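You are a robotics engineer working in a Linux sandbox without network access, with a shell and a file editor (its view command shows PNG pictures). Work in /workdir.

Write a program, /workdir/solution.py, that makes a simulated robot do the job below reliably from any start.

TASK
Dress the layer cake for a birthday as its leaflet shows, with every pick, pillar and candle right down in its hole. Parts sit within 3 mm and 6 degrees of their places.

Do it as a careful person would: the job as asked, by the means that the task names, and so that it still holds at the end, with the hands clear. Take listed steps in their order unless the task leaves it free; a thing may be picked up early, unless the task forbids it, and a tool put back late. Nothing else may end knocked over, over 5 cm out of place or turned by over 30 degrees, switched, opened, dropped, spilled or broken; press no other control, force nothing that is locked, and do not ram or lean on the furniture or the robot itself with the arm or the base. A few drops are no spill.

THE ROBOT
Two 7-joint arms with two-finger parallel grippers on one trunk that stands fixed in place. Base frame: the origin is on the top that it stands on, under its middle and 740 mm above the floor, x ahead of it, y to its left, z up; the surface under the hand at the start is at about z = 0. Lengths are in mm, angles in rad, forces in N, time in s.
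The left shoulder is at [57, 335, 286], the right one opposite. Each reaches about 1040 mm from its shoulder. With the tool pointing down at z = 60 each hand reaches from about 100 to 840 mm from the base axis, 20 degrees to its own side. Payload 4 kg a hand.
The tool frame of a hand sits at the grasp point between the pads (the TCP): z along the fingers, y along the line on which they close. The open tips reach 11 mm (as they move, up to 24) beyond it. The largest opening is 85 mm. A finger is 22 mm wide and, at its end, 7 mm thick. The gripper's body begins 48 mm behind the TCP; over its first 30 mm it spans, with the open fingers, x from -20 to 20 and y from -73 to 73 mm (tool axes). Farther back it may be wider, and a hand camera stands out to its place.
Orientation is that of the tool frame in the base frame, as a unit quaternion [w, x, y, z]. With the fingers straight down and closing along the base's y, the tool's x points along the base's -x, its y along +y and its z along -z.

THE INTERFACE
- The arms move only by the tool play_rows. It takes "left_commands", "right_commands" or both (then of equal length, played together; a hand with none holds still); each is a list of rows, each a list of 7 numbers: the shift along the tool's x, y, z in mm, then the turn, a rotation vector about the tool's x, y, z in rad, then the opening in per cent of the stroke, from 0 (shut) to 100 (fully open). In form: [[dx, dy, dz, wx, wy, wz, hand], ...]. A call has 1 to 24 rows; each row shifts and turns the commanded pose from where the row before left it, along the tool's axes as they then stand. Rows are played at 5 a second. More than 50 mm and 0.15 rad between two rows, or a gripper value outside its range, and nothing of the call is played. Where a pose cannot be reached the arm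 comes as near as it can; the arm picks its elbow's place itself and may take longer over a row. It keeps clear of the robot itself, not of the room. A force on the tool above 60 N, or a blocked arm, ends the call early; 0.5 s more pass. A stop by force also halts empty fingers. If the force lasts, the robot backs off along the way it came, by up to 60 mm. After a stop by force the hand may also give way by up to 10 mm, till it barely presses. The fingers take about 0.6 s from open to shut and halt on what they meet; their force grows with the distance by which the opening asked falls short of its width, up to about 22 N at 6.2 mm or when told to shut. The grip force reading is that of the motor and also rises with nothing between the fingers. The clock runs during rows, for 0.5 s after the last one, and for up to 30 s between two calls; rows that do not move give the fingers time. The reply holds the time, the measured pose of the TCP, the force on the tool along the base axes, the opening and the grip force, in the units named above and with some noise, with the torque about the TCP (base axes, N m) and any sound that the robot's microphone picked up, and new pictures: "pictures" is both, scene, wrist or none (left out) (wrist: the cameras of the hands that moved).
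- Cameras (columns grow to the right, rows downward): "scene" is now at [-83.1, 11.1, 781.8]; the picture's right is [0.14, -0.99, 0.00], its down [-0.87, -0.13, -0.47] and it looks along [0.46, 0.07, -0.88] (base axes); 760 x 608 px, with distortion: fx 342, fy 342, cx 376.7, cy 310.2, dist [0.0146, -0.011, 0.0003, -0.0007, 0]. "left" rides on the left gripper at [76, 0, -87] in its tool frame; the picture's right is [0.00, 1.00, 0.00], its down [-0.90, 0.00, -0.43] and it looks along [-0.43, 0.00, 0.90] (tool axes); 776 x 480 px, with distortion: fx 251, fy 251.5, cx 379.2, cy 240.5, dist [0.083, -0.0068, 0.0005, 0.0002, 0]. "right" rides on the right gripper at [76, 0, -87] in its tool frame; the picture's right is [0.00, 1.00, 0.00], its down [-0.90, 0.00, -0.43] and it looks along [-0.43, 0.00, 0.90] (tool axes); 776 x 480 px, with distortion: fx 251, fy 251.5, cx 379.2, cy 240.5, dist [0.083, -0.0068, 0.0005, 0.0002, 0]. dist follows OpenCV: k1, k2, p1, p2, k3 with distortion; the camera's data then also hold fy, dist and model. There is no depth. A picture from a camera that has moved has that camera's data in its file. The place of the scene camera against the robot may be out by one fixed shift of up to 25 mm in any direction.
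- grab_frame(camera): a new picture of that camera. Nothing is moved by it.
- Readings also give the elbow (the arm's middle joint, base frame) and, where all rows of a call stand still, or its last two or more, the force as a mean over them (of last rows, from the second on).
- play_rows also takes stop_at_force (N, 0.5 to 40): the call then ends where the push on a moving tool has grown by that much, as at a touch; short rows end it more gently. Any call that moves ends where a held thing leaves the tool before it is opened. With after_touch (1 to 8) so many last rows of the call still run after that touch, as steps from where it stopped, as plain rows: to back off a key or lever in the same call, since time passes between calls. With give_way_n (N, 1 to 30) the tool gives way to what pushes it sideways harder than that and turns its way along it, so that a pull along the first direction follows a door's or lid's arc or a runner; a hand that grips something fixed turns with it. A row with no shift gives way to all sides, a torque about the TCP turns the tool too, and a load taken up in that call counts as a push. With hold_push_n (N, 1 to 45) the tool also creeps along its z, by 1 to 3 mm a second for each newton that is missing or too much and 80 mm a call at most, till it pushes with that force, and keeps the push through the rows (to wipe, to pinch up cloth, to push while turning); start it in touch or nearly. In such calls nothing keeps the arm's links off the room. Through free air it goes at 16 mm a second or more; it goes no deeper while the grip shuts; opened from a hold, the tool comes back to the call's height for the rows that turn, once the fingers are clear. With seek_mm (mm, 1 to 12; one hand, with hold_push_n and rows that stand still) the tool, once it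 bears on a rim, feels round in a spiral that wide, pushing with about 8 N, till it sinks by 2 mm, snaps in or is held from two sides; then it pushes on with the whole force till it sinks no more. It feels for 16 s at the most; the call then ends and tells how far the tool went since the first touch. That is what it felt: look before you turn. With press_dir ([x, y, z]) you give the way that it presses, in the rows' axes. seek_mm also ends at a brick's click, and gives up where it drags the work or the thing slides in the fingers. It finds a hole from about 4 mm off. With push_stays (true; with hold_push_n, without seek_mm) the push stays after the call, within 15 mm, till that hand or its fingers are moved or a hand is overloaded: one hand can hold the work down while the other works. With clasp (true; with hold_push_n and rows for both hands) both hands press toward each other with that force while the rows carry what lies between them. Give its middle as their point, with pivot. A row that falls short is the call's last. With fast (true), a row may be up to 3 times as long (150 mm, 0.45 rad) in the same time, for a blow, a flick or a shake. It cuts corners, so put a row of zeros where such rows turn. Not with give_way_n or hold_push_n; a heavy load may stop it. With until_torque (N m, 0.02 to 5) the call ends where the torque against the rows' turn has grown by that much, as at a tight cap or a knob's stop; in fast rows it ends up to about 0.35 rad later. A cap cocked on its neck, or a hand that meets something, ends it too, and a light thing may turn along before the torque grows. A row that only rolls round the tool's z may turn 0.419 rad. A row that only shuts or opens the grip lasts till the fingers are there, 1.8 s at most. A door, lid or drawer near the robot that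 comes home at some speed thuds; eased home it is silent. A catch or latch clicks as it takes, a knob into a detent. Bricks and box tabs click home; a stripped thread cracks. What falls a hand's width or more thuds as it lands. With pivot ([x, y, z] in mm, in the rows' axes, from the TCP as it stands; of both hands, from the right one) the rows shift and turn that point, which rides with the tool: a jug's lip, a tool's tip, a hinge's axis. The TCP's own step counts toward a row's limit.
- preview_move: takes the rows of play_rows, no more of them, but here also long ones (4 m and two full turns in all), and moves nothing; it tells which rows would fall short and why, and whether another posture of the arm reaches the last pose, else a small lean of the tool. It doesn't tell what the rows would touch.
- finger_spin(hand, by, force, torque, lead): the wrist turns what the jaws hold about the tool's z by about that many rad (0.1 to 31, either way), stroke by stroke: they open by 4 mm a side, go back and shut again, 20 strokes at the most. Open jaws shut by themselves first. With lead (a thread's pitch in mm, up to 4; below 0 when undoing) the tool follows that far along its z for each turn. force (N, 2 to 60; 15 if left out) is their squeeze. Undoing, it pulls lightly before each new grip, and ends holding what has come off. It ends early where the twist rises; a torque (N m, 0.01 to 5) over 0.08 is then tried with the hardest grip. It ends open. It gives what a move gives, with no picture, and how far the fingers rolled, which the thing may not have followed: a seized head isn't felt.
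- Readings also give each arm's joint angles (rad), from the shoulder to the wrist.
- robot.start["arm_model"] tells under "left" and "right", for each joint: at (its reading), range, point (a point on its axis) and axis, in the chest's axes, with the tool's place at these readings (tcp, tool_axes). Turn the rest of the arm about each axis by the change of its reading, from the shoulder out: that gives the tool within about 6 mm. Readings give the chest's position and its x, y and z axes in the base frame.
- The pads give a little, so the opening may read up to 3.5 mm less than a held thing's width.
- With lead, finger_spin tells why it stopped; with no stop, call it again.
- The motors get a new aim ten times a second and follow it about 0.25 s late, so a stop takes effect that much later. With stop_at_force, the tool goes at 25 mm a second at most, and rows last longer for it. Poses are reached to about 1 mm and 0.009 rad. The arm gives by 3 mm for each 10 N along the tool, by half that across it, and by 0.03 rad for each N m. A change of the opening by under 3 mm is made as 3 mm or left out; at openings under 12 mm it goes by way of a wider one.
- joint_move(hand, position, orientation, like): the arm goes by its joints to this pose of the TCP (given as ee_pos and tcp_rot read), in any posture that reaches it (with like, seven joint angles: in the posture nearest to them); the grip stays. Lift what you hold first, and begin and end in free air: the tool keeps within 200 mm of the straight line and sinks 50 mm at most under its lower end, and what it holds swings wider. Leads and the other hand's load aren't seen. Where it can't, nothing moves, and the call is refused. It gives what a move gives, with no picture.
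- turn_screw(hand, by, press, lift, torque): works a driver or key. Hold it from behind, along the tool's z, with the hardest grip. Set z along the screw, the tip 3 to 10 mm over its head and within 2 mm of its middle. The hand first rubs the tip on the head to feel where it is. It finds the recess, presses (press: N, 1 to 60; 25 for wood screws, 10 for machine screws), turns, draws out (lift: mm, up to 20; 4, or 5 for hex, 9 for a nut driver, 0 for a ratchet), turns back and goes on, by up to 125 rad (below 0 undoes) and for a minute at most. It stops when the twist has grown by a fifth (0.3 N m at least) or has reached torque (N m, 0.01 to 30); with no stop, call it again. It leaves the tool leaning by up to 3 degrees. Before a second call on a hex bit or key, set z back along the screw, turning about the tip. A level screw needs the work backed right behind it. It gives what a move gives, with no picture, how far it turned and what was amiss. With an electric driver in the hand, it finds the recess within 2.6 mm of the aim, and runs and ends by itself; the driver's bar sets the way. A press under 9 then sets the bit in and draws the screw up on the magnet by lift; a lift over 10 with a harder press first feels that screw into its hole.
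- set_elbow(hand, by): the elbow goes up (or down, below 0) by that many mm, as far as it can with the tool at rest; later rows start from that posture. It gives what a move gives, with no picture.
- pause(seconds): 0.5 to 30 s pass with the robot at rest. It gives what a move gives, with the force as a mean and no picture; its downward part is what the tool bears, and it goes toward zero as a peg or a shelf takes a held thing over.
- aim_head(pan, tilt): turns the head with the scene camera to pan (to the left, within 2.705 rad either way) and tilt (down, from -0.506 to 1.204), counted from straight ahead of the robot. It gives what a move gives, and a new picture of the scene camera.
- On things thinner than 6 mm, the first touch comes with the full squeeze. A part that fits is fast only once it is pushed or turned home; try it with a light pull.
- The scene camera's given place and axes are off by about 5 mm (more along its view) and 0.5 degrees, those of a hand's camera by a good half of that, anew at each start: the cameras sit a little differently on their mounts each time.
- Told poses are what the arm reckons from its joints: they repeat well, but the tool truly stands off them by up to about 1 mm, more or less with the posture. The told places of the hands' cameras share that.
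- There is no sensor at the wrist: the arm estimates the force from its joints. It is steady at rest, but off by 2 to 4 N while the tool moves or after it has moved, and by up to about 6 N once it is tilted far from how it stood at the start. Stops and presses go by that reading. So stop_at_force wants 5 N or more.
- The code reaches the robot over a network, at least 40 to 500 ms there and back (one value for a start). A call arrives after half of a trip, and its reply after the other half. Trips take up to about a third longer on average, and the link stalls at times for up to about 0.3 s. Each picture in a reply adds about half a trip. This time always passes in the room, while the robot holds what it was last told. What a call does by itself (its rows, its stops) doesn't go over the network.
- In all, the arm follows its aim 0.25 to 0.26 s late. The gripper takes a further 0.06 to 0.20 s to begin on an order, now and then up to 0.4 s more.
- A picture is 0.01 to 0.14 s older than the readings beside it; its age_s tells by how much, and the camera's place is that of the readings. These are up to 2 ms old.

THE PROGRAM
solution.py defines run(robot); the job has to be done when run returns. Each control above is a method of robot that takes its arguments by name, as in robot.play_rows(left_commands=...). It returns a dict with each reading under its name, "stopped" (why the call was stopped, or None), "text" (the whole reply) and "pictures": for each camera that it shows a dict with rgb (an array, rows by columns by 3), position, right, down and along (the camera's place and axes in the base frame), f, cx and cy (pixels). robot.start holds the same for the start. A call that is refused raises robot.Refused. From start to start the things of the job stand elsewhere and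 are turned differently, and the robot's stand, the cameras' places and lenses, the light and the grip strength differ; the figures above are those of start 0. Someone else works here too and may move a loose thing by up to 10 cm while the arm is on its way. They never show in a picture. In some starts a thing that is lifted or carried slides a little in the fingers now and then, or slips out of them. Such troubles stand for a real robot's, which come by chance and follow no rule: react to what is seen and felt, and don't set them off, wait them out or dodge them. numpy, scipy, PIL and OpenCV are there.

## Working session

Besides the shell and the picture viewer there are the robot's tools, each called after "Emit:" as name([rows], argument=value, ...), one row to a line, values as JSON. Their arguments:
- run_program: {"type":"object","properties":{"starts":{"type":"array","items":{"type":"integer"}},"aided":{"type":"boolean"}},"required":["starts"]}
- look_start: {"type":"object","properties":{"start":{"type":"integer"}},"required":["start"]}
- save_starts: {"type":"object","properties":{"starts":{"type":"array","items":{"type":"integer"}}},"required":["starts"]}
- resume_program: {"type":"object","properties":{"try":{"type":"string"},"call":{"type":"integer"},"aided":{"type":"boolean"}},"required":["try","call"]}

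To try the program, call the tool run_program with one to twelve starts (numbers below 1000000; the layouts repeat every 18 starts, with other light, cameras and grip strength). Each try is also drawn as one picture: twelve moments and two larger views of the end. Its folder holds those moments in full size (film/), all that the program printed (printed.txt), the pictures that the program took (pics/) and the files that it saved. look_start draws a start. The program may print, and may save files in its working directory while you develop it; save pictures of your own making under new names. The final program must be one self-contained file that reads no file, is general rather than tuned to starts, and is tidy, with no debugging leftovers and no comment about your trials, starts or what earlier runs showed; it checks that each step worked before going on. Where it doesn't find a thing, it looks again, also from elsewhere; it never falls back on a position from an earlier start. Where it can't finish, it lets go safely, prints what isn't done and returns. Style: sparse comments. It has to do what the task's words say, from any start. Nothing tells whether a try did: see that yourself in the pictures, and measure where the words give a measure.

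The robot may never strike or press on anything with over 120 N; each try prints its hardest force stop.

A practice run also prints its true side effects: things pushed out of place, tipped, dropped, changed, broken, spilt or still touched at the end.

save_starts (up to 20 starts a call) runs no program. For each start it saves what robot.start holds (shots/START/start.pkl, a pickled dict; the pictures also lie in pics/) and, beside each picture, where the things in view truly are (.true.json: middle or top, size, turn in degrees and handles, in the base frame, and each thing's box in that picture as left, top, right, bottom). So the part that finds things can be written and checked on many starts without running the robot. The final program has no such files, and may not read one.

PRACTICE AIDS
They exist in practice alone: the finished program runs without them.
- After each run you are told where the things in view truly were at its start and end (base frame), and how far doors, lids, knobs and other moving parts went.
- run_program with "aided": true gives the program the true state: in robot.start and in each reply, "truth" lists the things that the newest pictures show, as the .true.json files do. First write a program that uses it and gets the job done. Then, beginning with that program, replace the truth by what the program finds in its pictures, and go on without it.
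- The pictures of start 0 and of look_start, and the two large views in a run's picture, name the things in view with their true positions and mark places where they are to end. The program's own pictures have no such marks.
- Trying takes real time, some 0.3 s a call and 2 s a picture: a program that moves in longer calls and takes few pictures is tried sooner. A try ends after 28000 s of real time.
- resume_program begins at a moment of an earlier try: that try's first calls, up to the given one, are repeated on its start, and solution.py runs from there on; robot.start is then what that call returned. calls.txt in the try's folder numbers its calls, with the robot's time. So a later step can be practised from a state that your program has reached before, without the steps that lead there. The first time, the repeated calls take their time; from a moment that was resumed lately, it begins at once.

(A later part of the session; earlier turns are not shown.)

```bash
cd /workdir && cat src/g_survey.py
```

```text
# ---------------------------------------------------------------- knowing the table

COUNTS = {PLATE: 1, BIG_RACK: 1, SMALL_RACK: 1, HEXAGON: 3, HIVE: 1, BEE: 6, PILLAR: 3, HOLDER: 3, CANDLE: 3}
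RACK_SEATS = {PILLAR: (BIG_RACK, grid((-52, 52), (-55, 0, 55), 7)),
              CANDLE: (SMALL_RACK, grid((-24, 24), (-50, 0, 50), 6))}
SURFACES = {CAKE: CAKE_TOP, PLATE: PLATE_TOP, BIG_RACK: BIG_RACK_TOP, SMALL_RACK: SMALL_RACK_TOP}
SURE = 0.65
# A sign of a thing: its colour at some place and, once that is judged, the merit of its best pose.
Lead = collections.namedtuple("Lead", "kind place strength merit pose level")


def stands_in(part, rack):
    return rack.kind is RACK_SEATS.get(part.kind, [None])[0] and distance(part.pose[:3, 3], [rack]) < -3


class Survey:
    def __init__(self, robot):
        self.robot = robot
        self.things = [Thing(TRUNK, np.eye(4)), Thing(HEAD, np.eye(4))]
        self.arms = [Arm(robot, name, self.things) for name in ("left", "right")]
        self.arms[0].other, self.arms[1].other = self.arms[::-1]
        self.cameras = {name: Camera(name) for name in ("scene", "left", "right")}
        self.views = [View(camera, robot.start["pictures"][name], self.arms) for name, camera in self.cameras.items()]
        self.cake = self.leaflet = self.table = self.last_seen = None
        self.refuted, self.astray = [], set()

    def all(self, kind):
        return [thing for thing in self.things if thing.kind is kind]

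    def around(self, *but):
        """The things that may hide others."""
        return [thing for thing in self.things if thing.kind is not HEAD and thing not in but]

    def add(self, kind, pose):
        self.things.append(Thing(kind, pose))
        return self.things[-1]

    def snap(self, *arms):
        reply = arms[0].call("play_rows", pictures="wrist", **{arm.name + "_commands": [arm.stay()] for arm in arms})
        views = [View(self.cameras[arm.name], reply["pictures"][arm.name], self.arms) for arm in arms]
        record(self, views, reply)  #dev
        return views

    def overview(self):
        reply = self.robot.grab_frame(camera="scene")
        view = View(self.cameras["scene"], reply["pictures"]["scene"], self.arms)
        record(self, [view], reply)  #dev
        return view

    def clear_sight(self):
        """Gets the hands out of the scene camera's sight of the cake."""
        ends = [(-80, 0, 780), self.cake.centre + 250 * Z]
        for arm in self.arms:
            arm.make_way(np.vstack([balls_along(self.cake.centre, end, 110, 12) for end in ends]))

    def aim_camera(self, points, far, slant, arms=None, apart=(), but=(), roll=None):
        """Brings a free hand's camera to aim at the first point and show as many as may be of the others.

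        It looks from about slant degrees off the vertical, and from elsewhere than the views in apart."""
        busy = [arm.bulk(arm.q) for arm in self.arms if arm.held]
        target = points[0]
        lean, bearing, reach = combos(rad(np.arange(4, 75, 13)), rad(np.arange(0, 360, 30)), far * np.array([1, 1.2, 1.45]))
        back = heading(bearing) * np.sin(lean)[:, None] + Z * np.cos(lean)[:, None]
        eyes = target + back * reach[:, None]
        rays = unit(eyes[:, None] - points)[:, :, None] * np.geomspace(4, 200, 18)[:, None]
        probes = points[:, None] + rays
        seen = (distance(probes, self.around(*but), far=3.0) > 1).all(-1)
        for balls in busy:
            seen &= ball_gap(np.insert(probes, 3, 0, -1), balls) > 0
        cost = 1.5 * np.abs(lean - rad(slant)) + 3 * (reach / far - 1) + 3 * ~seen[:, 0]
        if busy:
            # White spikes show best against the cake.
            cost += 3 * (distance(points[:, None] - rays, [t for t in self.things if t.placed]).min(-1) > 0).mean(-1)
        for view in apart:
            cost += 4 * np.maximum((1.0 if busy else 0.6) - norm(back - unit(view.eye - target)), 0)
        rolls = rad(np.arange(0, 360, 30))
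        cameras = frame(eyes[:, None], -back[:, None], heading(rolls)) @ turn("x", -0.36)
        x, y, z = np.moveaxis(apply(inv(cameras), points), -1, 0)
        cost = cost[:, None] + 5 - 5 * ((np.abs(x) < 1.1 * z) & (np.abs(y + 0.35 * z) < 0.45 * z) & seen[:, None]).mean(-1)
        if roll is not None:
            cost = cost + 2 * np.abs(wrap(rolls - roll))
        order = np.argsort(cost.ravel())[:1500]
        poses, cost = (cameras @ inv(CAMERA_IN_HAND)).reshape(-1, 4, 4)[order], cost.ravel()[order]
        options = []
        for arm in arms or [arm for arm in self.arms if not arm.held]:
            hand = arm.hand(poses)[:, ::3]
            free = (height(hand) > TRAVEL_HEIGHT - 10) & (room(hand, arm.obstacles()) > 20)
            for balls in busy:
                free[free] = ball_gap(hand[free], np.vstack([balls[::2] + [0, 0, up, 0] for up in (-50, 0, 50, 100)])) > 30
            totals = cost[free] + 0.6 * arm.awkwardness(poses[free])
            options += [(total, arm, pose) for total, pose in zip(totals, poses[free]) if total < 25]
        failed = []
        for _, arm, pose in sorted(options, key=lambda option: option[0]):
            if len(failed) < 50 and sum(other is arm and norm(place - pose[:3, 3]) < 70 for other, place in failed) < 3:
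                if arm.try_travel(pose[None], bool(busy)):
                    return arm
                failed.append((arm, pose[:3, 3]))
        raise NoWay("there is no place to look from")

    def look(self, points, far=200, slant=20, **options):
        return self.snap(self.aim_camera(points, far, slant, **options))[0]

    def find_cake(self, view):
        """The cake's pose as one view from above tells it, the height included."""
        things = [thing for thing in self.around() if thing.kind in (TRUNK, LEAFLET)]
        poses = upright(*combos(np.arange(100, 650, 10.0), np.arange(-450, 450, 10.0), 0, 0))
        pose = poses[Evidence([view], things).vote(CAKE.dots[:2], poses).argmax()]
        doubt = np.array([20, 20, 20, 0.002, 0.002, 0.3])
        pose = fit(CAKE_SHAPE, pose, [view], things, doubt, spans=(12, 8, 6, 4, 3))[0]
        fits = [fit(CAKE, pose @ turn("z", yaw), [view], things, doubt / 4) for yaw in rad(np.arange(0, 120, 5.0))]
        return max(fits, key=lambda found: found[1] + len(rings_in(view, found[0])) / 9 * (found[1] > 0.45))[0]

    def find_leaflet(self, views):
        things = self.around(self.leaflet)
        yaw, ahead, aside = combos(rad(np.arange(-84, 85, 4.0)), np.arange(120, 420, 10.0), np.arange(-300, 301, 12.0))
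        poses = shift(self.cake.pose[:3, 3]) @ turn("z", yaw) @ shift(stack(ahead, aside, 0))
        pose = poses[Evidence(views, things).vote(LEAFLET.dots, poses, 3).argmax()]
        pose = fit(LEAFLET, pose, views, things, standing(20), exact=0, spans=(16, 12, 8, 6, 4, 3))[0]
        # The printed frame and the shadow at the foot can hold a fit, so it starts again from all around.
        for scale in (1, 0.7):
            starts = pose @ upright(*(scale * values for values in combos((0, -8, 8), (0, -11, 11), 0, rad([0, -2.7, 2.7]))))
            fits = [fit(LEAFLET, start, views, things, standing(20), exact=0, spans=(7, 5, 3, 3)) for start in starts]
            pose = max(fits, key=lambda found: found[1])[0]
        return pose

    def find_table(self, views):
        """The work place: the table's grey top from its near, right corner to the wall and the next place."""
        fixed = [self.things[0], self.leaflet]
        reach = Floor(0, lambda cells: (distance(cells + 12 * Z, fixed) > -6) & (norm(cells) < 850))
        grey = Evidence(views, self.around()).share("table", 0, reach) > 0.6
        patches, _ = ndimage.label(ndimage.binary_opening(grey, iterations=4))
        wide = (patches > 0) & (np.bincount(patches.ravel())[patches] > 4000)
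        axes = turn("z", yaw_of(self.leaflet.pose))
        corner = axes @ shift(np.percentile(apply(inv(axes), reach.points[wide[reach.inside]]), 0.5, axis=0))
        note("  table", corner[:3, 3], (inv(corner) @ self.cake.pose)[:3, 3])  #dev
        self.add(NEXT_PLACE, corner)
        work_place = [Thing(WORK_PLACE, corner)]
        return Floor(0, lambda cells: reach.inside & (distance(cells, work_place) < 0))

    def calibrate_hand(self, arm):
        views = []
        for far, slant, roll in ((220, 5, 0), (160, 30, 45), (170, 30, 90), (160, 17, 135), (170, 30, 180)):
            top = apply(self.cake.pose, np.vstack([CAKE_TOP * Z, BEE_HOLES]))
            views.append(self.look(top, far, slant, arms=[arm], apart=views, roll=rad(90 + roll * arm.side)))
            if len(views) == 1:
                steps = np.arange(-30, 31, 2.0)
                poses = self.cake.pose @ shift(grid(steps, steps, 0))
                pose = poses[Evidence(views, []).vote(CAKE.dots[:2], poses).argmax()]
                self.cake.pose = fit(CAKE_SHAPE, pose, views, [], standing(8, 0.001), spans=(8, 6, 4, 3))[0]
        cake = max(self.cake.pose @ turn("z", rad([0, 60])), key=lambda pose: sum(len(rings_in(view, pose)) for view in views))
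        self.views += views
        cake = calibrate(self.views[1:], cake, loose(3, 0.005), [20, 20, 0.3, 0.002, 0.002, 0.2])
        self.cake.pose = upright(cake[0, 3], cake[1, 3], 0, yaw_of(cake))
        self.cameras[arm.name].doubt = 1.0

    def get_bearings(self):
        """Finds the cake, the leaflet and the table, and calibrates all cameras on the cake's holes."""
        def shift_camera(by):
            scene.camera.mount = shift(by @ scene.told[:3, :3]) @ scene.camera.mount

        scene = self.overview()
        self.things[2:], self.views = [], [scene]
        first = self.find_cake(scene)
        shift_camera(-first[2, 3] * Z)
        first[2, 3] = 0
        self.cake = self.add(CAKE, first)
        self.cake.placed = True
        self.leaflet = self.add(LEAFLET, self.find_leaflet([scene]) @ shift(-15 * X))
        for arm in self.arms:
            self.calibrate_hand(arm)
        shift_camera(self.cake.pose[:3, 3] - first[:3, 3])
        calibrate([scene], self.cake.pose, loose(25, 0.006), loose(0.01, 1e-4))
        scene.camera.doubt = 4.0
        self.clear_sight()
        self.views.append(self.overview())
        if self.track_cake(self.views[-1]):
            raise Trouble("the cake was moved while it was measured")
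        self.leaflet.pose = self.find_leaflet(self.views)
        self.table = self.find_table(self.views)

    def track_cake(self, view):
        """Follows the cake, with all that is on it, if a view shows that it was moved; tells whether so."""
        def judge(pose):
            self.cake.move_to(pose)
            pose, match, count = fit(CAKE, pose, [view], self.around(self.cake), standing(5))
            return pose, match * count / (count + 30)

        old = self.cake.pose
        best = stayed = judge(old)
        if stayed[1] < 0.42:
            steps = np.arange(-120, 121, 5.0)
            poses = shift(grid(steps, steps, 0)) @ old
            pose = poses[Evidence([view], self.things[:1]).vote(CAKE.dots[:2], poses).argmax()]
            pose = fit(CAKE_SHAPE, pose, [view], self.things[:1], standing(10), spans=(8, 6, 4, 3))[0]
            best = max((judge(pose @ turn("z", yaw)) for yaw in rad(np.arange(-60, 60, 5.0))), key=lambda pair: pair[1])
        pose, match = best if best[1] > stayed[1] + 0.12 else stayed
        change = untwist(inv(old) @ pose)
        moved = match > 0.33 and norm(change[:3]) > 8
        note("  cake %.2f %.2f" % (stayed[1], best[1]), change[:3], np.degrees(change[5]).round(1), "MOVED" * int(moved))  #dev
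        self.cake.move_to(pose if moved else old)
        return moved

    def best_views(self, point, views, most=3):
        things = [thing for thing in self.around() if norm(thing.centre - point) > 12]
        near = point + np.vstack([np.eye(3), -np.eye(3)]) * 6
        sharp = np.array([view.shows(near, things).mean() * view.scale(point) for view in views])
        return [views[i] for i in np.argsort(-sharp)[:most] if sharp[i] > 0]

    def missing(self):
        return [kind for kind, count in COUNTS.items() if len(self.all(kind)) < count]

    def seated(self, kind):
        """The parts that may stand in their rack."""
        rack_kind, seats = RACK_SEATS[kind]
        for seat in [seat for stand in self.all(rack_kind) for seat in apply(stand.pose, seats)]:
            things = [thing for thing in self.around() if norm(thing.pose[:3, 3] - seat) > 10]
            views = self.best_views(seat + kind.centre, self.views)
            if views and len(things) == len(self.around()):
                pose, match, count = fit(kind, shift(seat), views, things, standing(3, 0.01))
                vote = np.mean([agreement(kind, pose, view, things)[0] for view in views])
                yield Lead(kind, seat + kind.centre + 20 * Z, vote, merit_of(match, vote, count), pose, None)

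    def resting(self, kind, support, fresh):
        """The things that may rest on a support, or else on the table; those in the fresh views are judged."""
        floor, things = self.table, self.rivals(kind)
        if support:
            floor = Floor(support.pose[2, 3] + SURFACES[support.kind], lambda cells: distance(cells - Z, [support]) < 6 * (kind is BEE))
        evidence = Evidence(self.views, things, floor.level, kind)
        colour, radius, spot, _, rests = SPOTTING[kind]
        level = floor.level + (spot if rests[0][0] == 0 else min(radius, 9))
        found = []
        for place, strength in evidence.spots(colour, radius, level, floor)[:2 * COUNTS[kind] + 5]:
            sharp = evidence.sharpness(place + ring(0, radius / 2, 6)).mean(1)
            merit, pose = 0, None
            if sharp[-fresh:].max() > min(0.75, 9 / radius) and distance(place, found) > 1:
                merit, pose = identify(kind, place, floor.level, evidence, things)
                if merit > 0 and norm(floor.points[:, :2] - Thing(kind, pose).centre[:2]).min() > 4:
                    merit = 0
                found += [Thing(kind, pose)] * int(merit > 0.55)
            yield Lead(kind, place, strength * (0.3 if sharp.max() > 1 else 1), merit, pose, floor.level)

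    def rivals(self, kind):
        """The things whose room a new one can't have; a holder gives way, as it may be a pillar's end."""
        return [thing for thing in self.around() if kind is not PILLAR or thing.kind is not HOLDER]

    def clashes(self, thing):
        others = [other for other in self.rivals(thing.kind) if other is not thing]
        inside = distance(apply(thing.pose, thing.kind.balls[:, :3]), [t for t in others if t.kind not in SURFACES]) < -1
        return distance(np.array([thing.centre, thing.spot]), others).max() < 2 or inside.mean() > 0.25

    def find(self, anywhere, fresh):
        """Adds the unknown things that the last, fresh views show; returns the leads that want a closer look."""
        open_leads = []
        for tier in ((PLATE, BIG_RACK), (SMALL_RACK, HEXAGON, HIVE), (BEE,), (PILLAR,), (HOLDER, CANDLE)):
            leads = []
            for kind in [kind for kind in tier if kind in self.missing()]:
                supports = [thing for thing in self.things if anywhere and kind in STEMS and thing.kind in SURFACES]
                leads += [lead for support in [None] + supports for lead in self.resting(kind, support, fresh)]
                leads += self.seated(kind) if kind in RACK_SEATS else []
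            for lead in sorted(leads, key=lambda lead: -lead.merit):
                thing = Thing(lead.kind, lead.pose)
                doubts = sum(lead.kind is kind and norm(lead.place - place) < 25 for kind, place in self.refuted)
                expected = self.last_seen is not None and norm((lead.place - self.last_seen)[:2]) < 60
                if lead.merit > 0.2: note("  cand", lead.kind.name, round(lead.merit, 2), thing.centre.round(), lead.pose[2, 2].round(2))  #dev
                if lead.merit > 0.36 + 0.15 * doubts - 0.06 * expected and lead.kind in self.missing() and not self.clashes(thing):
                    thing.level, thing.merit = lead.level, lead.merit
                    thing.views = self.best_views(thing.centre, self.views)
                    self.things.append(thing)
            open_leads += leads
            self.things[:] = [t for t in self.things if t.kind is not HOLDER or t.placed or not self.clashes(t)]
        return [lead for lead in open_leads
                if lead.kind in self.missing() and lead.strength > 0 and distance(lead.place, self.around()) > 0]

    def explore(self, leads, tried):
        """Looks at the most promising place: one with a lead, or one that no view shows well."""
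        points = self.table.points[::7] + 8 * Z
        points = points[distance(points, self.around()) > 5]
        weight = 1e-4 + np.exp(-(Evidence(self.views, self.around(), sought=BEE).sharpness(points).max(0) / 0.45) ** 2)
        points = np.vstack([points] + [lead.place for lead in leads])
        weight = np.append(weight, [600 * (lead.strength + lead.merit) ** 2 + 3000 * ramp(lead.merit, 0.22, 0.3) for lead in leads])
        if self.last_seen is not None:
            weight *= 0.05 + 2 / (1 + (norm(points[:, :2] - self.last_seen[:2]) / 130) ** 3)
        known = np.array([thing.centre for thing in self.things if thing.kind in COUNTS or thing is self.cake])
        weight /= (1 + (norm(points[:, None] - known).min(1) / 220) ** 4) * (1 + (norm(points) / 620) ** 8)
        for place in tried:
            weight *= 0.15 + 0.85 * ramp(norm(points - place), 20, 80)
        points = points[self.arms[0].random.choice(len(points), 300, p=weight / weight.sum())]
        apart = norm(points[:, None] - points)
        best = ((apart < 130).sum(1) + (apart < 10).sum(1)).argmax()
        tried.append(points[best])
        earlier = [view for view in self.views[-6:] if view.scale(points[best]) > 0.9]
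        note("  explore", points[best].round(), [kind.name for kind in self.missing()])  #dev
        return self.look(np.vstack([points[best], points[apart[best] < 200][:40]]), 200, 10, apart=earlier)

    def search(self, kinds, looks, anywhere):
        """Looks round till all things of some kinds are known; tells whether they are."""
        tried, fresh = [], len(self.views)
        while True:
            leads = self.find(anywhere, fresh)
            if not set(kinds) & set(self.missing()) or len(tried) >= looks:
                return not set(kinds) & set(self.missing())
            with contextlib.suppress(NoWay):
                view = self.explore(leads, tried)
                scene = self.overview()
                if self.track_cake(scene):
                    self.views = []
                self.review(view)
                self.views += [scene, view] if len(tried) % 4 == 0 or not self.views else [view]
            fresh = 1

    def forget(self, thing, place):
        """Gives up a thing that may now be near some place, what stands in it, and the pictures that show where it was."""
        for part in [part for part in self.things if part is thing or stands_in(part, thing)]:
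            self.things.remove(part)
            self.astray.add(part.kind)
        self.last_seen, self.views = place, []

    def start_afresh(self):
        """Drops all that is believed about the loose things on the table."""
        self.things[:] = [t for t in self.things if t.kind not in COUNTS or t.placed or t.centre[2] > CAKE_TOP - 10]
        self.refuted, self.astray = [], set(COUNTS)

    def lose(self, thing):
        note("  lost", thing.kind.name, thing.centre)  #dev
        self.refuted.append((thing.kind, thing.centre))
        self.forget(thing, thing.centre)

    def has_outline(self, thing, view):
        """Whether a view shows a thing's outline, as it does also in the shade."""
        return fit(thing.kind, thing.pose, [view], self.around(thing), standing(2))[1] > 0.55 - 0.15 * (thing.kind not in STEMS)

    def review(self, view, *but):
        """Forgets the loose things that a view shows to be gone."""
        for thing in self.around(*but):
            if thing.kind in COUNTS and thing in self.things and not thing.placed and view.scale(thing.centre) > 0.7:
                vote, shown = agreement(thing.kind, thing.pose, view, self.around(thing))
                least = -0.2 if any(weight < 0 for _, _, weight in thing.kind.dots) else -0.8
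                if shown > 0.7 and vote < least and not self.has_outline(thing, view):
                    self.lose(thing)
                elif shown > 0.5 and thing.merit < SURE and not self.reconsider(thing, view):
                    self.forget(thing, thing.centre)

    def reconsider(self, thing, view):
        """Tries all the ways in which a part may lie, with one more view; tells whether it is there."""
        if thing.level is None or thing.kind not in STEMS:
            return True
        things = self.around(thing)
        outlined = self.has_outline(thing, view)
        unmoved = outlined or agreement(thing.kind, thing.pose, view, things)[0] > -0.3
        views = [view] + [other for other in thing.views if unmoved and other is not view][:3]
        evidence = Evidence(views, things, thing.level, thing.kind)
        merit, pose = identify(thing.kind, thing.spot, thing.level, evidence, things, [thing.pose])
        note("  anew", thing.kind.name, thing.centre.round(), "%.2f -> %.2f" % (thing.merit, merit), change(thing.pose, pose, thing.kind) if merit else "")  #dev
        if merit > 0.28:
            thing.pose, thing.merit, thing.views = pose, merit, self.best_views(thing.spot, views)
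        return merit > 0.28 or outlined

    def refit(self, thing, views, doubt=4.0):
        """Fits a thing to fresh views; tells whether they bear it out."""
        kind, things = thing.kind, self.around(thing)
        doubt = standing(doubt, 0.004 if thing.placed else 0.3)
        fitter = functools.partial(fit_nearby, axis=Z) if thing.placed else fit
        pose, match, count = fitter(kind, thing.pose, views, things, doubt)
        vote, shown = max((agreement(kind, pose, view, things) for view in views), key=lambda pair: pair[1])
        note("  refit", kind.name, "match %.2f n %d vote %.2f shown %.2f" % (match, count, vote, shown), change(thing.pose, pose, kind))  #dev
        if count < 20 or thing.placed and shown < 0.5 and match < 0.3:
            return vote > -0.3 or match > 0.55
        unmoved = norm(Thing(kind, pose).centre - thing.centre) < 5
        familiar = unmoved and match > 0.5 and any(view.scale(thing.centre) > 0.9 for view in thing.views)
        thing.merit = max(min((match + vote) / 2, match), familiar * (thing.merit - 0.03))
        if match < 0.3 or match < 0.45 and thing.merit < 0.2 and not thing.placed:
            return False
        thing.views = views + thing.views[:2] if unmoved and not thing.placed else views
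        thing.move_to(fit(kind, pose, thing.views, things, doubt, spans=(2, 1.2, 0.8))[0])
        return True

    def fit_grip(self, arm, views):
        """How a part sits in the hand, also after it has slid there, and how well the views bear that out."""
        kind, things = arm.held.kind, self.around(arm.held)
        grip = squared(kind, arm.grip, arm.width)
        pads = frame((finger_reach(arm.width) - 6) * Z, grip[:3, 2], np.cross(Y, grip[:3, 2]))
        carriers = [view.tools[arm.name] @ pads for view in views]
        doubt = np.array([2, 0.5, 2, 0.03, 0.08, 0.005 if has_flats(kind, arm.width) else 0.1])
        rolls = (0, -0.12, 0.12, -0.24, 0.24, -0.36, 0.36) if is_askew(kind, arm.width) else (0,)
        across, along, pitch, roll = combos((0, -5, 5), (0, -5, 5, -10), (0, -0.25, 0.25), rolls)
        oddness = (across != 0) * 1 + (along != 0) + (pitch != 0) + (roll != 0)
        slides = shift(stack(across, 0, along)) @ turn("y", pitch) @ turn("x", roll)
        found = (0, grip, 0)
        for i in np.argsort(oddness)[:36]:
            if found[0] > 0.68 - 0.05 * oddness[i]:
                break
            pose, match, count = fit(SQUEEZED_HEXAGON if kind is HEXAGON else kind, slides[i] @ inv(pads) @ grip,
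                                     views, things, doubt, carriers, len(views))
            if not i: first = match  #dev
            found = max(found, (match * count / (count + 5) - 0.03 * oddness[i], pads @ pose, count), key=lambda one: one[0])
        note("  grip", kind.name, "match %.2f (%.2f) n %d" % (found[0], first, found[2]), change(grip, found[1], kind), "w %.1f" % arm.width)  #dev
        return found[1], found[0]
```

```bash
cd /workdir && cat src/c_things.py src/f_plan.py
```

```text
# ---------------------------------------------------------------- the things

class Solid:
    """A box, or a cylinder about its z, that the hands must keep clear of."""

    def __init__(self, pose, half, is_round=False):
        self.pose, self.half, self.is_round = pose, np.array(half, float), is_round
        rim = (lathe((-half[2], half[0]), (half[2], half[0])) if is_round
               else grid(*[np.linspace(-size, size, int(np.clip(size / 25, 2, 9))) for size in half]))
        self.skin = apply(pose, rim)

    def distance(self, points, pose):
        pose = pose @ self.pose
        x, y, z = np.abs(pose[:3, :3].T @ (points - pose[:3, 3]).T)
        if self.is_round:
            x, y = np.sqrt(x * x + y * y), -1e3
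        x, y, z = x - self.half[0], y - self.half[1], z - self.half[2]
        outside = np.sqrt(np.maximum(x, 0) ** 2 + np.maximum(y, 0) ** 2 + np.maximum(z, 0) ** 2)
        return outside + np.minimum(np.maximum(np.maximum(x, y), z), 0)


def block(low, high, pose=np.eye(4)):
    return Solid(pose @ shift(np.add(low, high) / 2), np.subtract(high, low) / 2)


def rod(low, high, radius, pose=np.eye(4)):
    return Solid(pose @ shift(Z * (low + high) / 2), (radius, radius, (high - low) / 2), True)


def ring(z, radius, sides=24, centre=(0, 0, 0), phase=0.0):
    return heading(phase + np.arange(sides) * 2 * np.pi / sides) * radius + Z * z + centre


def lathe(*profile, sides=24):
    return np.vstack([ring(z, radius, sides) for z, radius in profile])


def corners(low, high):
    return stack(*combos(*zip(low, high)))


def grid(xs, ys, zs):
    return stack(*combos(xs, ys, zs))


class Kind:
    """A sort of thing, in its own frame.

    hulls are the convex pieces of its outline and marks are flat, anticlockwise outlines on it, each
    with its colour; dots are points with the colour that shows there and the weight of that."""

    def __init__(self, name, solids, hulls=(), marks=(), dots=(), symmetry=0):
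        self.name, self.solids, self.hulls, self.marks, self.dots = name, solids, hulls, marks, dots
        self.symmetry = symmetry
        points = np.vstack([solid.skin for solid in solids])
        self.bounds = block(points.min(0), points.max(0))
        self.centre, self.radius = self.bounds.pose[:3, 3], norm(self.bounds.half)
        skin = np.vstack([points for points, _ in hulls]) if hulls else points
        skin = skin[np.unique(np.round(skin / 6), axis=0, return_index=True)[1]]
        self.balls = np.c_[skin, np.ones(len(skin))]


def rack(x, y, z):
    edge = np.vstack([grid((-1, 1), np.linspace(-1, 1, 7), 0), grid(np.linspace(-1, 1, 7), (-1, 1), 0)])
    return Kind("rack", [block((-x, -y, 0), (x, y, z))], [(corners((-x, -y, 0), (x, y, z)), "tan")],
                dots=[(edge * [x - 5, y - 5, 0] + Z * level, "tan", 0.5) for level in (5, z)]
                + [(edge * [x + 12, y + 12, 0] + Z * z, "tan", -0.5)], symmetry=2)


CAKE_TOP, PLATE_TOP, HEX_TOP, BIG_RACK_TOP, SMALL_RACK_TOP = 78.0, 13.5, 36.0, 41.2, 26.0
BEE_HOLES = ring(CAKE_TOP, 92, 6, phase=np.pi / 6)
PILLAR_HOLES = ring(CAKE_TOP, 46, 3)
CELLS = ring(PLATE_TOP, 41, 3)
CREAM = [(4.2, 7.5), (14, 18.7), (23.2, 27.8)]
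BEE_BODY = shift(39 * Z) @ turn("y", np.pi / 2)
FACE = turn("y", rad(33.6))

CAKE = Kind("cake", [rod(0, CAKE_TOP, 110), rod(0, 4, 125)], [(lathe((4, 110), (CAKE_TOP, 110), sides=72), "tan")],
            [(ring(0, 6.4, centre=c), "white") for c in BEE_HOLES]
            + [(ring(0, 10.4, centre=c), "white") for c in PILLAR_HOLES],
            [(lathe((CAKE_TOP, 20), (CAKE_TOP, 70), (CAKE_TOP, 104), (15, 104)), "tan", 1),
             (ring(CAKE_TOP, 122), "tan", -0.4), (np.vstack([PILLAR_HOLES, BEE_HOLES]), "tan", -0.4)], symmetry=3)
CAKE_SHAPE = Kind("cake", CAKE.solids, CAKE.hulls)
BEE = Kind("bee", [rod(0, 26, 2), rod(26, 32, 4.5), rod(-14, 14, 8, BEE_BODY), block((-5, -8, 45), (5, 8, 50))],
           [(lathe((0, 0.8), (4.5, 2), (26, 2)), "white"), (lathe((26, 4.5), (31, 4.5)), "white"),
            (apply(BEE_BODY, lathe(*[(14 * np.cos(a), 8 * np.sin(a) ** 0.6) for a in rad(np.arange(10, 171, 20))])), "bee"),
            (lathe((46, 7.5), (50, 7.5), sides=12), None)],
           dots=[(apply(BEE_BODY, lathe((-9, 4), (0, 5), (9, 4), sides=4)), "near bee", 1),
                 (grid(0, 0, np.arange(3, 30, 2.5)), "white", 0.7)], symmetry=2)
STANDING_BEE_DOTS = [(grid((-8, 8), (-3, 3), 41), "golden", 1), (grid((-2, 2), (-4, 4), 48), "white", 1)]
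HOLDER = Kind("holder", [rod(0, 18, 2), rod(18, 33, 8.3)],
              [(lathe((0, 0.8), (4, 2), (18, 2)), "white"), (lathe((18, 6.5), (21, 7.5), (30, 7.5)), "white"),
               (lathe((30, 7.5), (33, 9)), "white")], [(ring(33, 4.4), "dark")],
              [(lathe((20.5, 5), (26, 5), (31, 6), sides=6), "white", 1.2), (grid(0, 0, np.arange(3, 18, 2)), "white", 0.8),
               (grid(0, 0, (-10, -6, 42, 46)), "white", -0.8)])
PILLAR = Kind("pillar", [rod(0, 35, 6), rod(35, 41, 11), rod(41, 81, 8), rod(81, 86, 11)],
              [(lathe((0, 3), (7, 6), (35, 6)), "white"), (lathe((35, 11), (39.5, 11), (42, 8)), "white"),
               (lathe((42, 8), (79, 8)), "white"), (lathe((79, 8), (83, 11), (86, 11)), "white")],
              [(ring(86, 4.7), "dark")],
              [(lathe((4, 1), (14, 3), (25, 3), (37.5, 8), (50, 5.5), (62, 5.5), (74, 5.5), (84, 8), sides=6), "white", 2)])
CANDLE = Kind("candle", [rod(0, 59, 4)], [(lathe((0, 3), (2, 4), (51, 4), (55.3, 1.4)), "blue")],
              dots=[(lathe(*[(z, 2) for z in range(2, 51, 6)], sides=3), "blue", 2)])
HIVE = Kind("hive", [rod(0, 34, 16.4)],
            [(lathe((0, 16.4), (10, 16.4), (17, 15.6), (24, 13.1), (29.3, 9.5), (32.7, 5.1), (34, 1)), "orange")],
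            dots=[(lathe((3, 14), (17, 13.5), (29, 8), sides=8), "orange", 2)])
HEXAGON = Kind("hexagon cake", [block((-14.5, -25, 0), (14.5, 25, HEX_TOP), turn("z", a)) for a in rad([0, 60, 120])],
               [(lathe((0, 28.7), (34.8, 28.7), (HEX_TOP, 27.5), sides=6), "tan")],
               [(ring(HEX_TOP, 2.6), "dark")] + [(apply(side, grid(24.85, (-14, 14), layer)[[0, 2, 3, 1]]), "white")
                                                 for side in turn("z", rad(np.arange(30, 360, 60))) for layer in CREAM],
               [(lathe((4, 25), (HEX_TOP, 25), sides=6), "tan", 1), (ring(HEX_TOP, 32, 6, phase=np.pi / 6), "tan", -0.5)],
               symmetry=6)
SQUEEZED_HEXAGON = Kind(HEXAGON.name, HEXAGON.solids, *[[(points * [1, 0.9, 1], *rest) for points, *rest in part]
                                                        for part in (HEXAGON.hulls, HEXAGON.marks, HEXAGON.dots)])
PLATE = Kind("plate", [rod(0, 18, 77), rod(18, 73, 6)],
             [(lathe((9.5, 77), (PLATE_TOP, 77), sides=60), "orange"), (lathe((PLATE_TOP, 6), (73, 6)), None)],
             [(ring(1.5, 31.4, 6, c), "line") for c in CELLS],
             [(lathe((PLATE_TOP, 72), (PLATE_TOP, 40)), "orange", 1), (ring(PLATE_TOP, 86), "orange", -0.5),
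              (np.vstack([ring(1.5, 27.2, 6, c, np.pi / 6) for c in CELLS]), "line", 1)], symmetry=3)
BIG_RACK, SMALL_RACK = rack(70, 75, BIG_RACK_TOP), rack(40, 70, SMALL_RACK_TOP)
WALL = [block((190, -3000, 0), (1000, 3000, 2000)), block((160, -3000, 110), (1000, 3000, 2000))]
WORK_PLACE = Kind("work place", [block((12, 12, -10), (810, 1140, 10))])
NEXT_PLACE = Kind("next work place", [block((-400, 1230, 0), (900, 3000, 280))])
LEAFLET = Kind("leaflet", [block((0, -220, 0), (200, 220, 308), FACE), *WALL],
               [(apply(FACE, corners((0, -210, 0), (0, 210, 297))), "paper")],
               dots=[(apply(FACE, grid(0, (-195, -160, -30, 0, 30, 160, 195), (14, 50, 90))), "paper", 1),
                     (grid(-16, np.linspace(-200, 200, 9), 0), "table", 0.6),
                     (apply(FACE, grid(0, (-228, 228), (14, 50, 90))), "table", 0.6)], symmetry=1)
TRUNK = Kind("trunk", [rod(0, 45, 50), block((-92, -30, 40), (77, 30, 122)),
                       block((-32, -18, 0), (32, 18, 550), shift((-17, 0, 115)) @ turn("y", rad(-15)))]
             + [rod(*size, shift((60, 330 * side, 0))) for side in (-1, 1) for size in ((0, 240, 54), (240, 335, 72))])
HEAD = Kind("head", [block((-240, -110, 630), (-20, 110, 870))])
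# Small parts show well in front of a rack's side, and bees also on the leaflet's margin. Only the rest hides them.
SCREENS = {part: {kind: Kind("rack's top", [Solid(shift(2 * kind.centre), kind.bounds.half * [1, 1, 0])])
                  for kind in (BIG_RACK, SMALL_RACK)} for part in (BEE, HOLDER, PILLAR, CANDLE)}
SCREENS[BEE][LEAFLET] = Kind("leaflet's print", [block((0, -220, 16), (200, 220, 308), FACE)])


class Thing:
    """level is the height of what a loose thing rests on, and merit tells how sure its pose is."""

    def __init__(self, kind, pose):
        self.kind, self.pose = kind, pose
        self.placed, self.failures = False, 0
        self.level, self.merit = None, 0
        self.views, self.riders = [], []

    @property
    def centre(self):
        return self.pose[:3, :3] @ self.kind.centre + self.pose[:3, 3]

    @property
    def spot(self):
        """The middle of the patch by which it is spotted."""
        return apply(self.pose, SPOTTING[self.kind][2] * Z[None])[0]

    def move_to(self, pose):
        """Takes the things that are mounted on it along."""
        for rider in self.riders:
            rider.move_to(pose @ inv(self.pose) @ rider.pose)
        self.pose = pose


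def distance(points, things, radii=0.0, far=60.0):
    """How far balls are from the nearest of the things, up to far."""
    flat = points.reshape(-1, 3)
    radii = np.broadcast_to(radii, points.shape[:-1]).ravel()
    gaps, squares = np.full(len(flat), far), np.einsum("ij,ij->i", flat, flat)
    for thing in things:
        centre = thing.centre
        near = np.flatnonzero(squares - flat @ (2 * centre) + centre @ centre < (thing.kind.radius + far + radii) ** 2)
        if len(near):
            gap = np.min([solid.distance(flat[near], thing.pose) for solid in thing.kind.solids], 0)
            gaps[near] = np.minimum(gaps[near], gap - radii[near])
    return gaps.reshape(points.shape[:-1])


def room(balls, things, far=60.0):
    return distance(balls[..., :3], things, balls[..., 3], far).min(-1)


def height(balls):
    return (balls[..., 2] - balls[..., 3]).min(-1)


# ---------------------------------------------------------------- choosing grips

# How far above its lower end the finger tips hold a part from the top, and its width there.
TOP_GRIP = {BEE: (33, 16), HOLDER: (21.5, 15), PILLAR: (70, 22), CANDLE: (31, 8),
            HIVE: (5, 32), HEXAGON: (14, 50), PLATE: (40, 12)}
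# The stretches of the axis by which a lying part can be taken, and its width there.
STEMS = {BEE: [(4, 26, 4)], HOLDER: [(4, 18, 4), (21, 30, 15)], PILLAR: [(7, 35, 12), (42, 79, 16)],
         CANDLE: [(1, 48, 8)], HIVE: [(2, 22, 32)]}
# How far each part goes into what bears it.
DEPTH = {BEE: 26, PILLAR: 35, PLATE: 9.5, HEXAGON: 4.5, HIVE: 14, HOLDER: 18, CANDLE: 12}
# How much wider than a part the fingers open.
PLAY = 9
CAMERA_IN_HAND = frame(np.array([76.4, 0, -86.7]), (-0.4305, 0, 0.9025), Y)


def has_flats(kind, width):
    """Whether pads that are so far apart lie on faces of a part, and so set its turn about its axis."""
    return kind is HEXAGON or kind is BEE and width > 12


def is_askew(kind, width):
    """Whether the pads bear on the edges of a bee's body."""
    return kind is BEE and width > TOP_GRIP[BEE][1] + 0.3


def squared(kind, grip, width):
    """A part's pose in the hand as flat pads leave it: midway between them, with its axis along them."""
    level = (finger_reach(width) * Z - 6 * Z - grip[:3, 3]) @ grip[:3, 2]
    held, axis = apply(grip, level * Z[None])[0] * [1, 0, 1], grip[:3, 2] * [1, 0, 1]
    return frame(held, axis, np.cross(Y, axis) if has_flats(kind, width) else grip[:3, 0]) @ shift(-level * Z)


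def top_grips(kind, tilts=(0,)):
    """Poses of the tool in the part's frame, and how poor each hold is."""
    level, width = TOP_GRIP[kind]
    count = kind.symmetry if kind in (BEE, HEXAGON) else 24
    roll, tilt = combos(np.arange(count) * 2 * np.pi / count, rad(tilts))
    inset = 4 + 8 * np.abs(np.sin(tilt))
    return (turn("z", roll) @ shift(Z * (level + inset + 3 * np.abs(tilt))[:, None]) @ turn("y", np.pi + tilt)
            @ shift(Z * (inset - finger_reach(width))[:, None])), 5 * np.abs(tilt)


def side_grips(thing, low, high, width):
    """Poses of the tool across a stretch of a part's stem, no lower than the table allows, and how poor each hold is."""
    pitches = rad(np.arange(-60, 91, 7.5)) - wrap(np.arcsin(thing.pose[2, 2].clip(-1, 1)), rad(7.5))
    roll, pitch, level, depth = combos(rad(np.arange(-180, 180, 7.5)), pitches, np.linspace(low - 6, high, 20), (4, 7, 10, 13))
    poses = (frame(thing.pose[:3, 3], thing.pose[:3, 2], Z + 1e-3 * X) @ turn("z", roll) @ shift(level[:, None] * Z)
             @ turn("y", pitch - np.pi / 2) @ shift((depth - finger_reach(width))[:, None] * Z))
    poses, pitch, level, depth = (values[poses[:, 2, 2] < -0.45] for values in (poses, pitch, level, depth))
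    back = (height(place_balls(poses, hand_balls(width + PLAY)[:PAD_BALLS])) - 0.8).clip(max=0) / poses[:, 2, 2]
    poses, along = poses @ shift(-back[:, None] * Z), np.arange(low + 0.5, high) - level[:, None]
    across, behind = along * np.cos(pitch)[:, None], (depth - back)[:, None] - along * np.sin(pitch)[:, None]
    contact = (((np.abs(across) < 10) & (behind < 35)) * ramp(behind, 1, 7)).sum(1)
    cost = 14 / contact.clip(1) + 2 * (1 + poses[:, 2, 2]) + np.abs(poses[:, 2, 1])
    keep = np.flatnonzero((contact > 3.5) & ((back < 3) | (depth == 4)))
    keep = keep[np.argsort(cost[keep] + 3 * np.random.default_rng(thing.failures).random(len(keep)))[:2500]]
    poses, cost = poses[keep], cost[keep]
    wider = [Thing(Kind("", [solid]), thing.pose) for solid in thing.kind.solids if solid.half[0] > width / 2 + 1]
    free = np.minimum(*(room(place_balls(poses, hand_balls(width + extra)), wider, 5.0) for extra in (0, PLAY)))
    poses, cost = poses[free > 1.2], (cost + 1.5 / free.clip(1))[free > 1.2]
    return np.concatenate([poses, poses @ turn("z", np.pi)]), np.tile(cost, 2)


def receiving_grips(kind, grip, width):
    """The top grips that one hand can take while the other holds the part with a grip of some width."""
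    grips, giver = top_grips(kind)[0], place_balls(inv(grip), hand_balls(round(width)))
    for back, extra in ((0, 0), (0, 2 * PLAY), (15, 2 * PLAY)):
        grips = grips[ball_gap(place_balls(grips @ shift(-back * Z), hand_balls(TOP_GRIP[kind][1] + extra)), giver) > 1.5]
    return grips


def lane(poses, width, things):
    """The clearance of the hand on its way down to each of the poses, and in closing there; the tips may graze the table."""
    opened = place_balls(poses, hand_balls(width + PLAY))
    gaps = [room(place_balls(poses, hand_balls(width)[:PAD_BALLS]), things, 15.0), 15 * height(opened)]
    return np.min(gaps + [room(opened + [0, 0, up, 0], things, 15.0) for up in (0, 25, 70)], 0)


def is_hidden(point, poses, things):
    """Whether things stand between a point and the camera of a hand at each of the poses."""
    eyes = (poses @ CAMERA_IN_HAND)[:, None, :3, 3]
    return distance(point + unit(eyes - point) * np.arange(15, 100, 8.0)[:, None], things).min(1) < 6


def rank(arms, thing, poses, costs, width):
    """The arms and grips that have room at a part, about the best first."""
    down = poses[:, 2, 2] < -0.45
    poses, costs = poses[down], costs[down]
    unseen = ramp(apply(inv(poses), thing.centre[None])[:, 0, 0], 0, -10)
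    costs = costs + 0.6 * unseen + 0.3 * arms[0].random.random(len(poses))
    costs = costs + 0.5 * np.array([arm.awkwardness(poses) for arm in arms])
    order = np.argsort(costs.min(0))[:(costs.min(0) < 25).sum()]
    things, waiting = arms[0].obstacles(thing), []
    for first in range(0, len(order), 150):
        batch = order[first:first + 150]
        hidden = is_hidden(thing.centre, shift(35 * Z) @ poses[batch], things)
        for i, gap, extra in zip(batch, lane(poses[batch], width, things), 0.5 * hidden):
            waiting += [(cost + extra + 6 / gap, i, arm.name) for cost, arm in zip(costs[:, i], arms) if gap > 1 and cost < 25]
        waiting.sort()
        bound = costs[:, batch[-1]].min() + 0.8 if first + 150 < len(order) else np.inf
        while waiting and waiting[0][0] < bound:
            _, i, name = waiting.pop(0)
            yield next(arm for arm in arms if arm.name == name), poses[i]


def pick_plans(arms, thing, seat, spared):
    """Arms, grips and widths for a part, and whether it can then be placed, handed over or only moved.

    The spared arm is to place it only if the other one can't."""
    def from_top(tilts):
        poses, costs = top_grips(kind, tilts)
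        for arm, pose in rank(arms, thing, thing.pose @ poses, costs, TOP_GRIP[kind][1]):
            fits = arm is not spared and len(placings(arm, inv(pose) @ thing.pose, thing, seat))
            yield arm, pose, TOP_GRIP[kind][1], "place" if fits else "move"

    def from_side(group):
        for low, high, width in STEMS.get(kind, ()) if group else ():
            for arm, pose in itertools.islice(rank(group, thing, *side_grips(thing, low, high, width), width), 200):
                fits = arm in givers and len(receiving_grips(kind, inv(pose) @ thing.pose, width))
                yield arm, pose, width, "hand over" if fits else "move"

    kind, makeshifts = thing.kind, []
    givers = [arm for arm in arms if len(placings(arm.other, inv(top_grips(kind)[0][0]), thing, seat))]
    if spared in givers:
        givers = [spared]
    else:
        spared = None
    for plan in itertools.chain(from_top([0, -15, 15, -30, 30]), from_side(givers), from_top([-45, 45, -60, 60])):
        if plan[-1] == "move":
            makeshifts.append(plan)
        else:
            yield plan
    yield from makeshifts
    yield from from_side([arm for arm in arms if arm not in givers])


def crampedness(spots, thing, things):
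    """How poor some places on the table are for taking a part from."""
    gaps = distance(spots + 10 * Z, things, far=200.0) - thing.kind.radius
    stands = norm(np.abs(spots[:, :2]) - shoulder(1)[:2])
    return ramp(norm(spots), 420, 720) * 3 + 6 * (ramp(spots[:, 0], 240, -200) + ramp(stands, 260, 60) + ramp(gaps, 60, -20))


def pushes(thing, things, table, nooks):
    """The shifts, best first, that take a part over the table to where it has more room, and off the known nooks."""
    bearing, far = combos(rad(np.arange(0, 360, 15)), (30, 55, 80, 110))
    shifts = heading(bearing) * far[:, None]
    gaps = room(place_balls(shift(np.linspace(0, 1, 10)[:, None, None] * shifts) @ thing.pose, thing.kind.balls), things)
    ends = thing.centre * [1, 1, 0] + shifts
    off_table = np.array([norm(table.points[::3] - end).min() for end in (ends + 30 * heading(bearing))])
    costs = crampedness(ends, thing, things) + far / 80 + (gaps[0].clip(max=1) - gaps.min(0)).clip(0) / 1.5
    costs += np.random.default_rng(len(nooks)).random(len(costs)) * (0.5 + thing.failures / 3)
    costs += 1.2 * sum(ramp(norm((ends - nook)[:, :2]), 70, 20) for nook in nooks)
    behind = thing.spot * [1, 1, 0] + 8 * Z - heading(bearing)[:, None] * np.arange(10, 70, 4.0)[:, None]
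    finger = behind[np.arange(len(behind)), (distance(behind, [thing]) > 7).argmax(1)]
    return [shifts[i] for i in np.argsort(costs) if off_table[i] < 15 and distance(finger[i], things) > 3]


def push_plans(arms, thing, table, nooks):
    """The part, arms and ways on which shut fingers come down behind it, push it and leave."""
    things, hand = arms[0].obstacles(thing), hand_balls(0)
    bearing, lean, roll = combos(rad(np.arange(0, 360, 20)), rad([5, 20, 35, 48, 60]), rad(np.arange(0, 360, 30)))
    tools = turn("z", bearing) @ turn("y", np.pi + lean) @ turn("z", roll)
    pads = place_balls(tools, hand[:PAD_BALLS])
    low = pads[..., 2:3] < height(pads)[:, None, None] + 7
    foot = (pads[..., :3] * low).sum(1) / low.sum(1)
    tools = shift((thing.spot - foot) * [1, 1, 0] + (2.5 - height(pads))[:, None] * Z) @ tools
    tools = tools[height(place_balls(tools, hand[PAD_BALLS:])) > 4]
    costs = np.array([arm.awkwardness(tools) for arm in arms])
    tools, costs = tools[costs.min(0) < 25], costs[:, costs.min(0) < 25]
    for push, aside in itertools.product(pushes(thing, things, table, nooks)[:40], (0, 9, -9)):
        backs = np.arange(10, 80, 4.0)
        starts = shift(aside * np.cross(Z, unit(push)) - backs[:, None, None] * unit(push)) @ tools
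        clear = room(place_balls(starts, hand[::2]), [thing], 6.0) > 4
        back, start = backs[clear.argmax(0)], starts[clear.argmax(0), np.arange(len(tools))]
        end = shift(push + (back - 14).clip(4, 22)[:, None] * unit(push)) @ start
        ways = np.array([shift(35 * Z) @ start, start, end, shift(35 * Z) @ end])
        ways = np.concatenate([ways[:1] @ shift(-70 * Z), ways, ways[-1:] @ shift(-70 * Z)])
        gaps = room(place_balls(ways[:3], hand), [thing], 15.0).min(0) - 1
        for pose in [*ways, *(ways[1:] + ways[:-1]) / 2, *np.linspace(start, end, 18)]:
            gaps[gaps > 1.5] = np.minimum(gaps[gaps > 1.5], room(place_balls(pose[gaps > 1.5], hand), things, 15.0))
        raking = (-tools[:, :3, 2] @ unit(push)).clip(0)
        totals = 0.5 * costs + back / 20 + 4 * raking ** 2 + 6 / gaps.clip(0.1) + 50 * ((gaps <= 1.5) | ~clear.any(0))
        for a, i in zip(*np.unravel_index(np.argsort(totals, None)[:min(8, (totals < 25).sum())], totals.shape)):
            yield thing, arms[a], ways[:, i]


def placings(arm, grip, thing, seat):
    """The poses, best first, in which an arm that has this grip can hold a part on its seat."""
    count = thing.kind.symmetry or 24
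    poses = seat @ turn("z", np.arange(count) * 2 * np.pi / count) @ inv(grip)
    things = arm.obstacles(thing)
    gaps = lane(poses, TOP_GRIP[thing.kind][1], things)
    hidden = is_hidden(seat[:3, 3] + DEPTH[thing.kind] * Z, poses, things)
    costs = arm.awkwardness(poses) + 8 / gaps.clip(0.1) + 2 * hidden
    return poses[np.argsort(costs)[:(costs < 30).sum()]]


def meetings(giver, taker, grips, cake):
    """Poses of both hands at which the taker can get the part from the giver, best first."""
    count = 8000
    parts = twist(np.c_[giver.random.uniform((200, -220, 170), (480, 220, 330), (count, 3)),
                        Rotation.random(count, giver.random).as_rotvec()])
    gives, takes = parts @ inv(giver.grip), parts @ grips[giver.random.integers(len(grips), size=count)]
    keep = ((gives[:, 2, 2] < 0.1) & (takes[:, 2, 2] < 0.1) & ((takes[:, 1, 2] - gives[:, 1, 2]) * giver.side > 0.8)
            & (distance(parts[:, :3, 3], giver.obstacles(), far=80.0) > 70))
    parts, gives, takes = parts[keep], gives[keep], takes[keep]
    cost = (giver.awkwardness(gives) + taker.awkwardness(takes) + parts[:, 2, 3] / 200
            + ramp(norm(parts[:, :2, 3] - cake.pose[:2, 3]), 160, 110))
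    return [(gives[i], takes[i]) for i in np.argsort(cost)[:60]]
```

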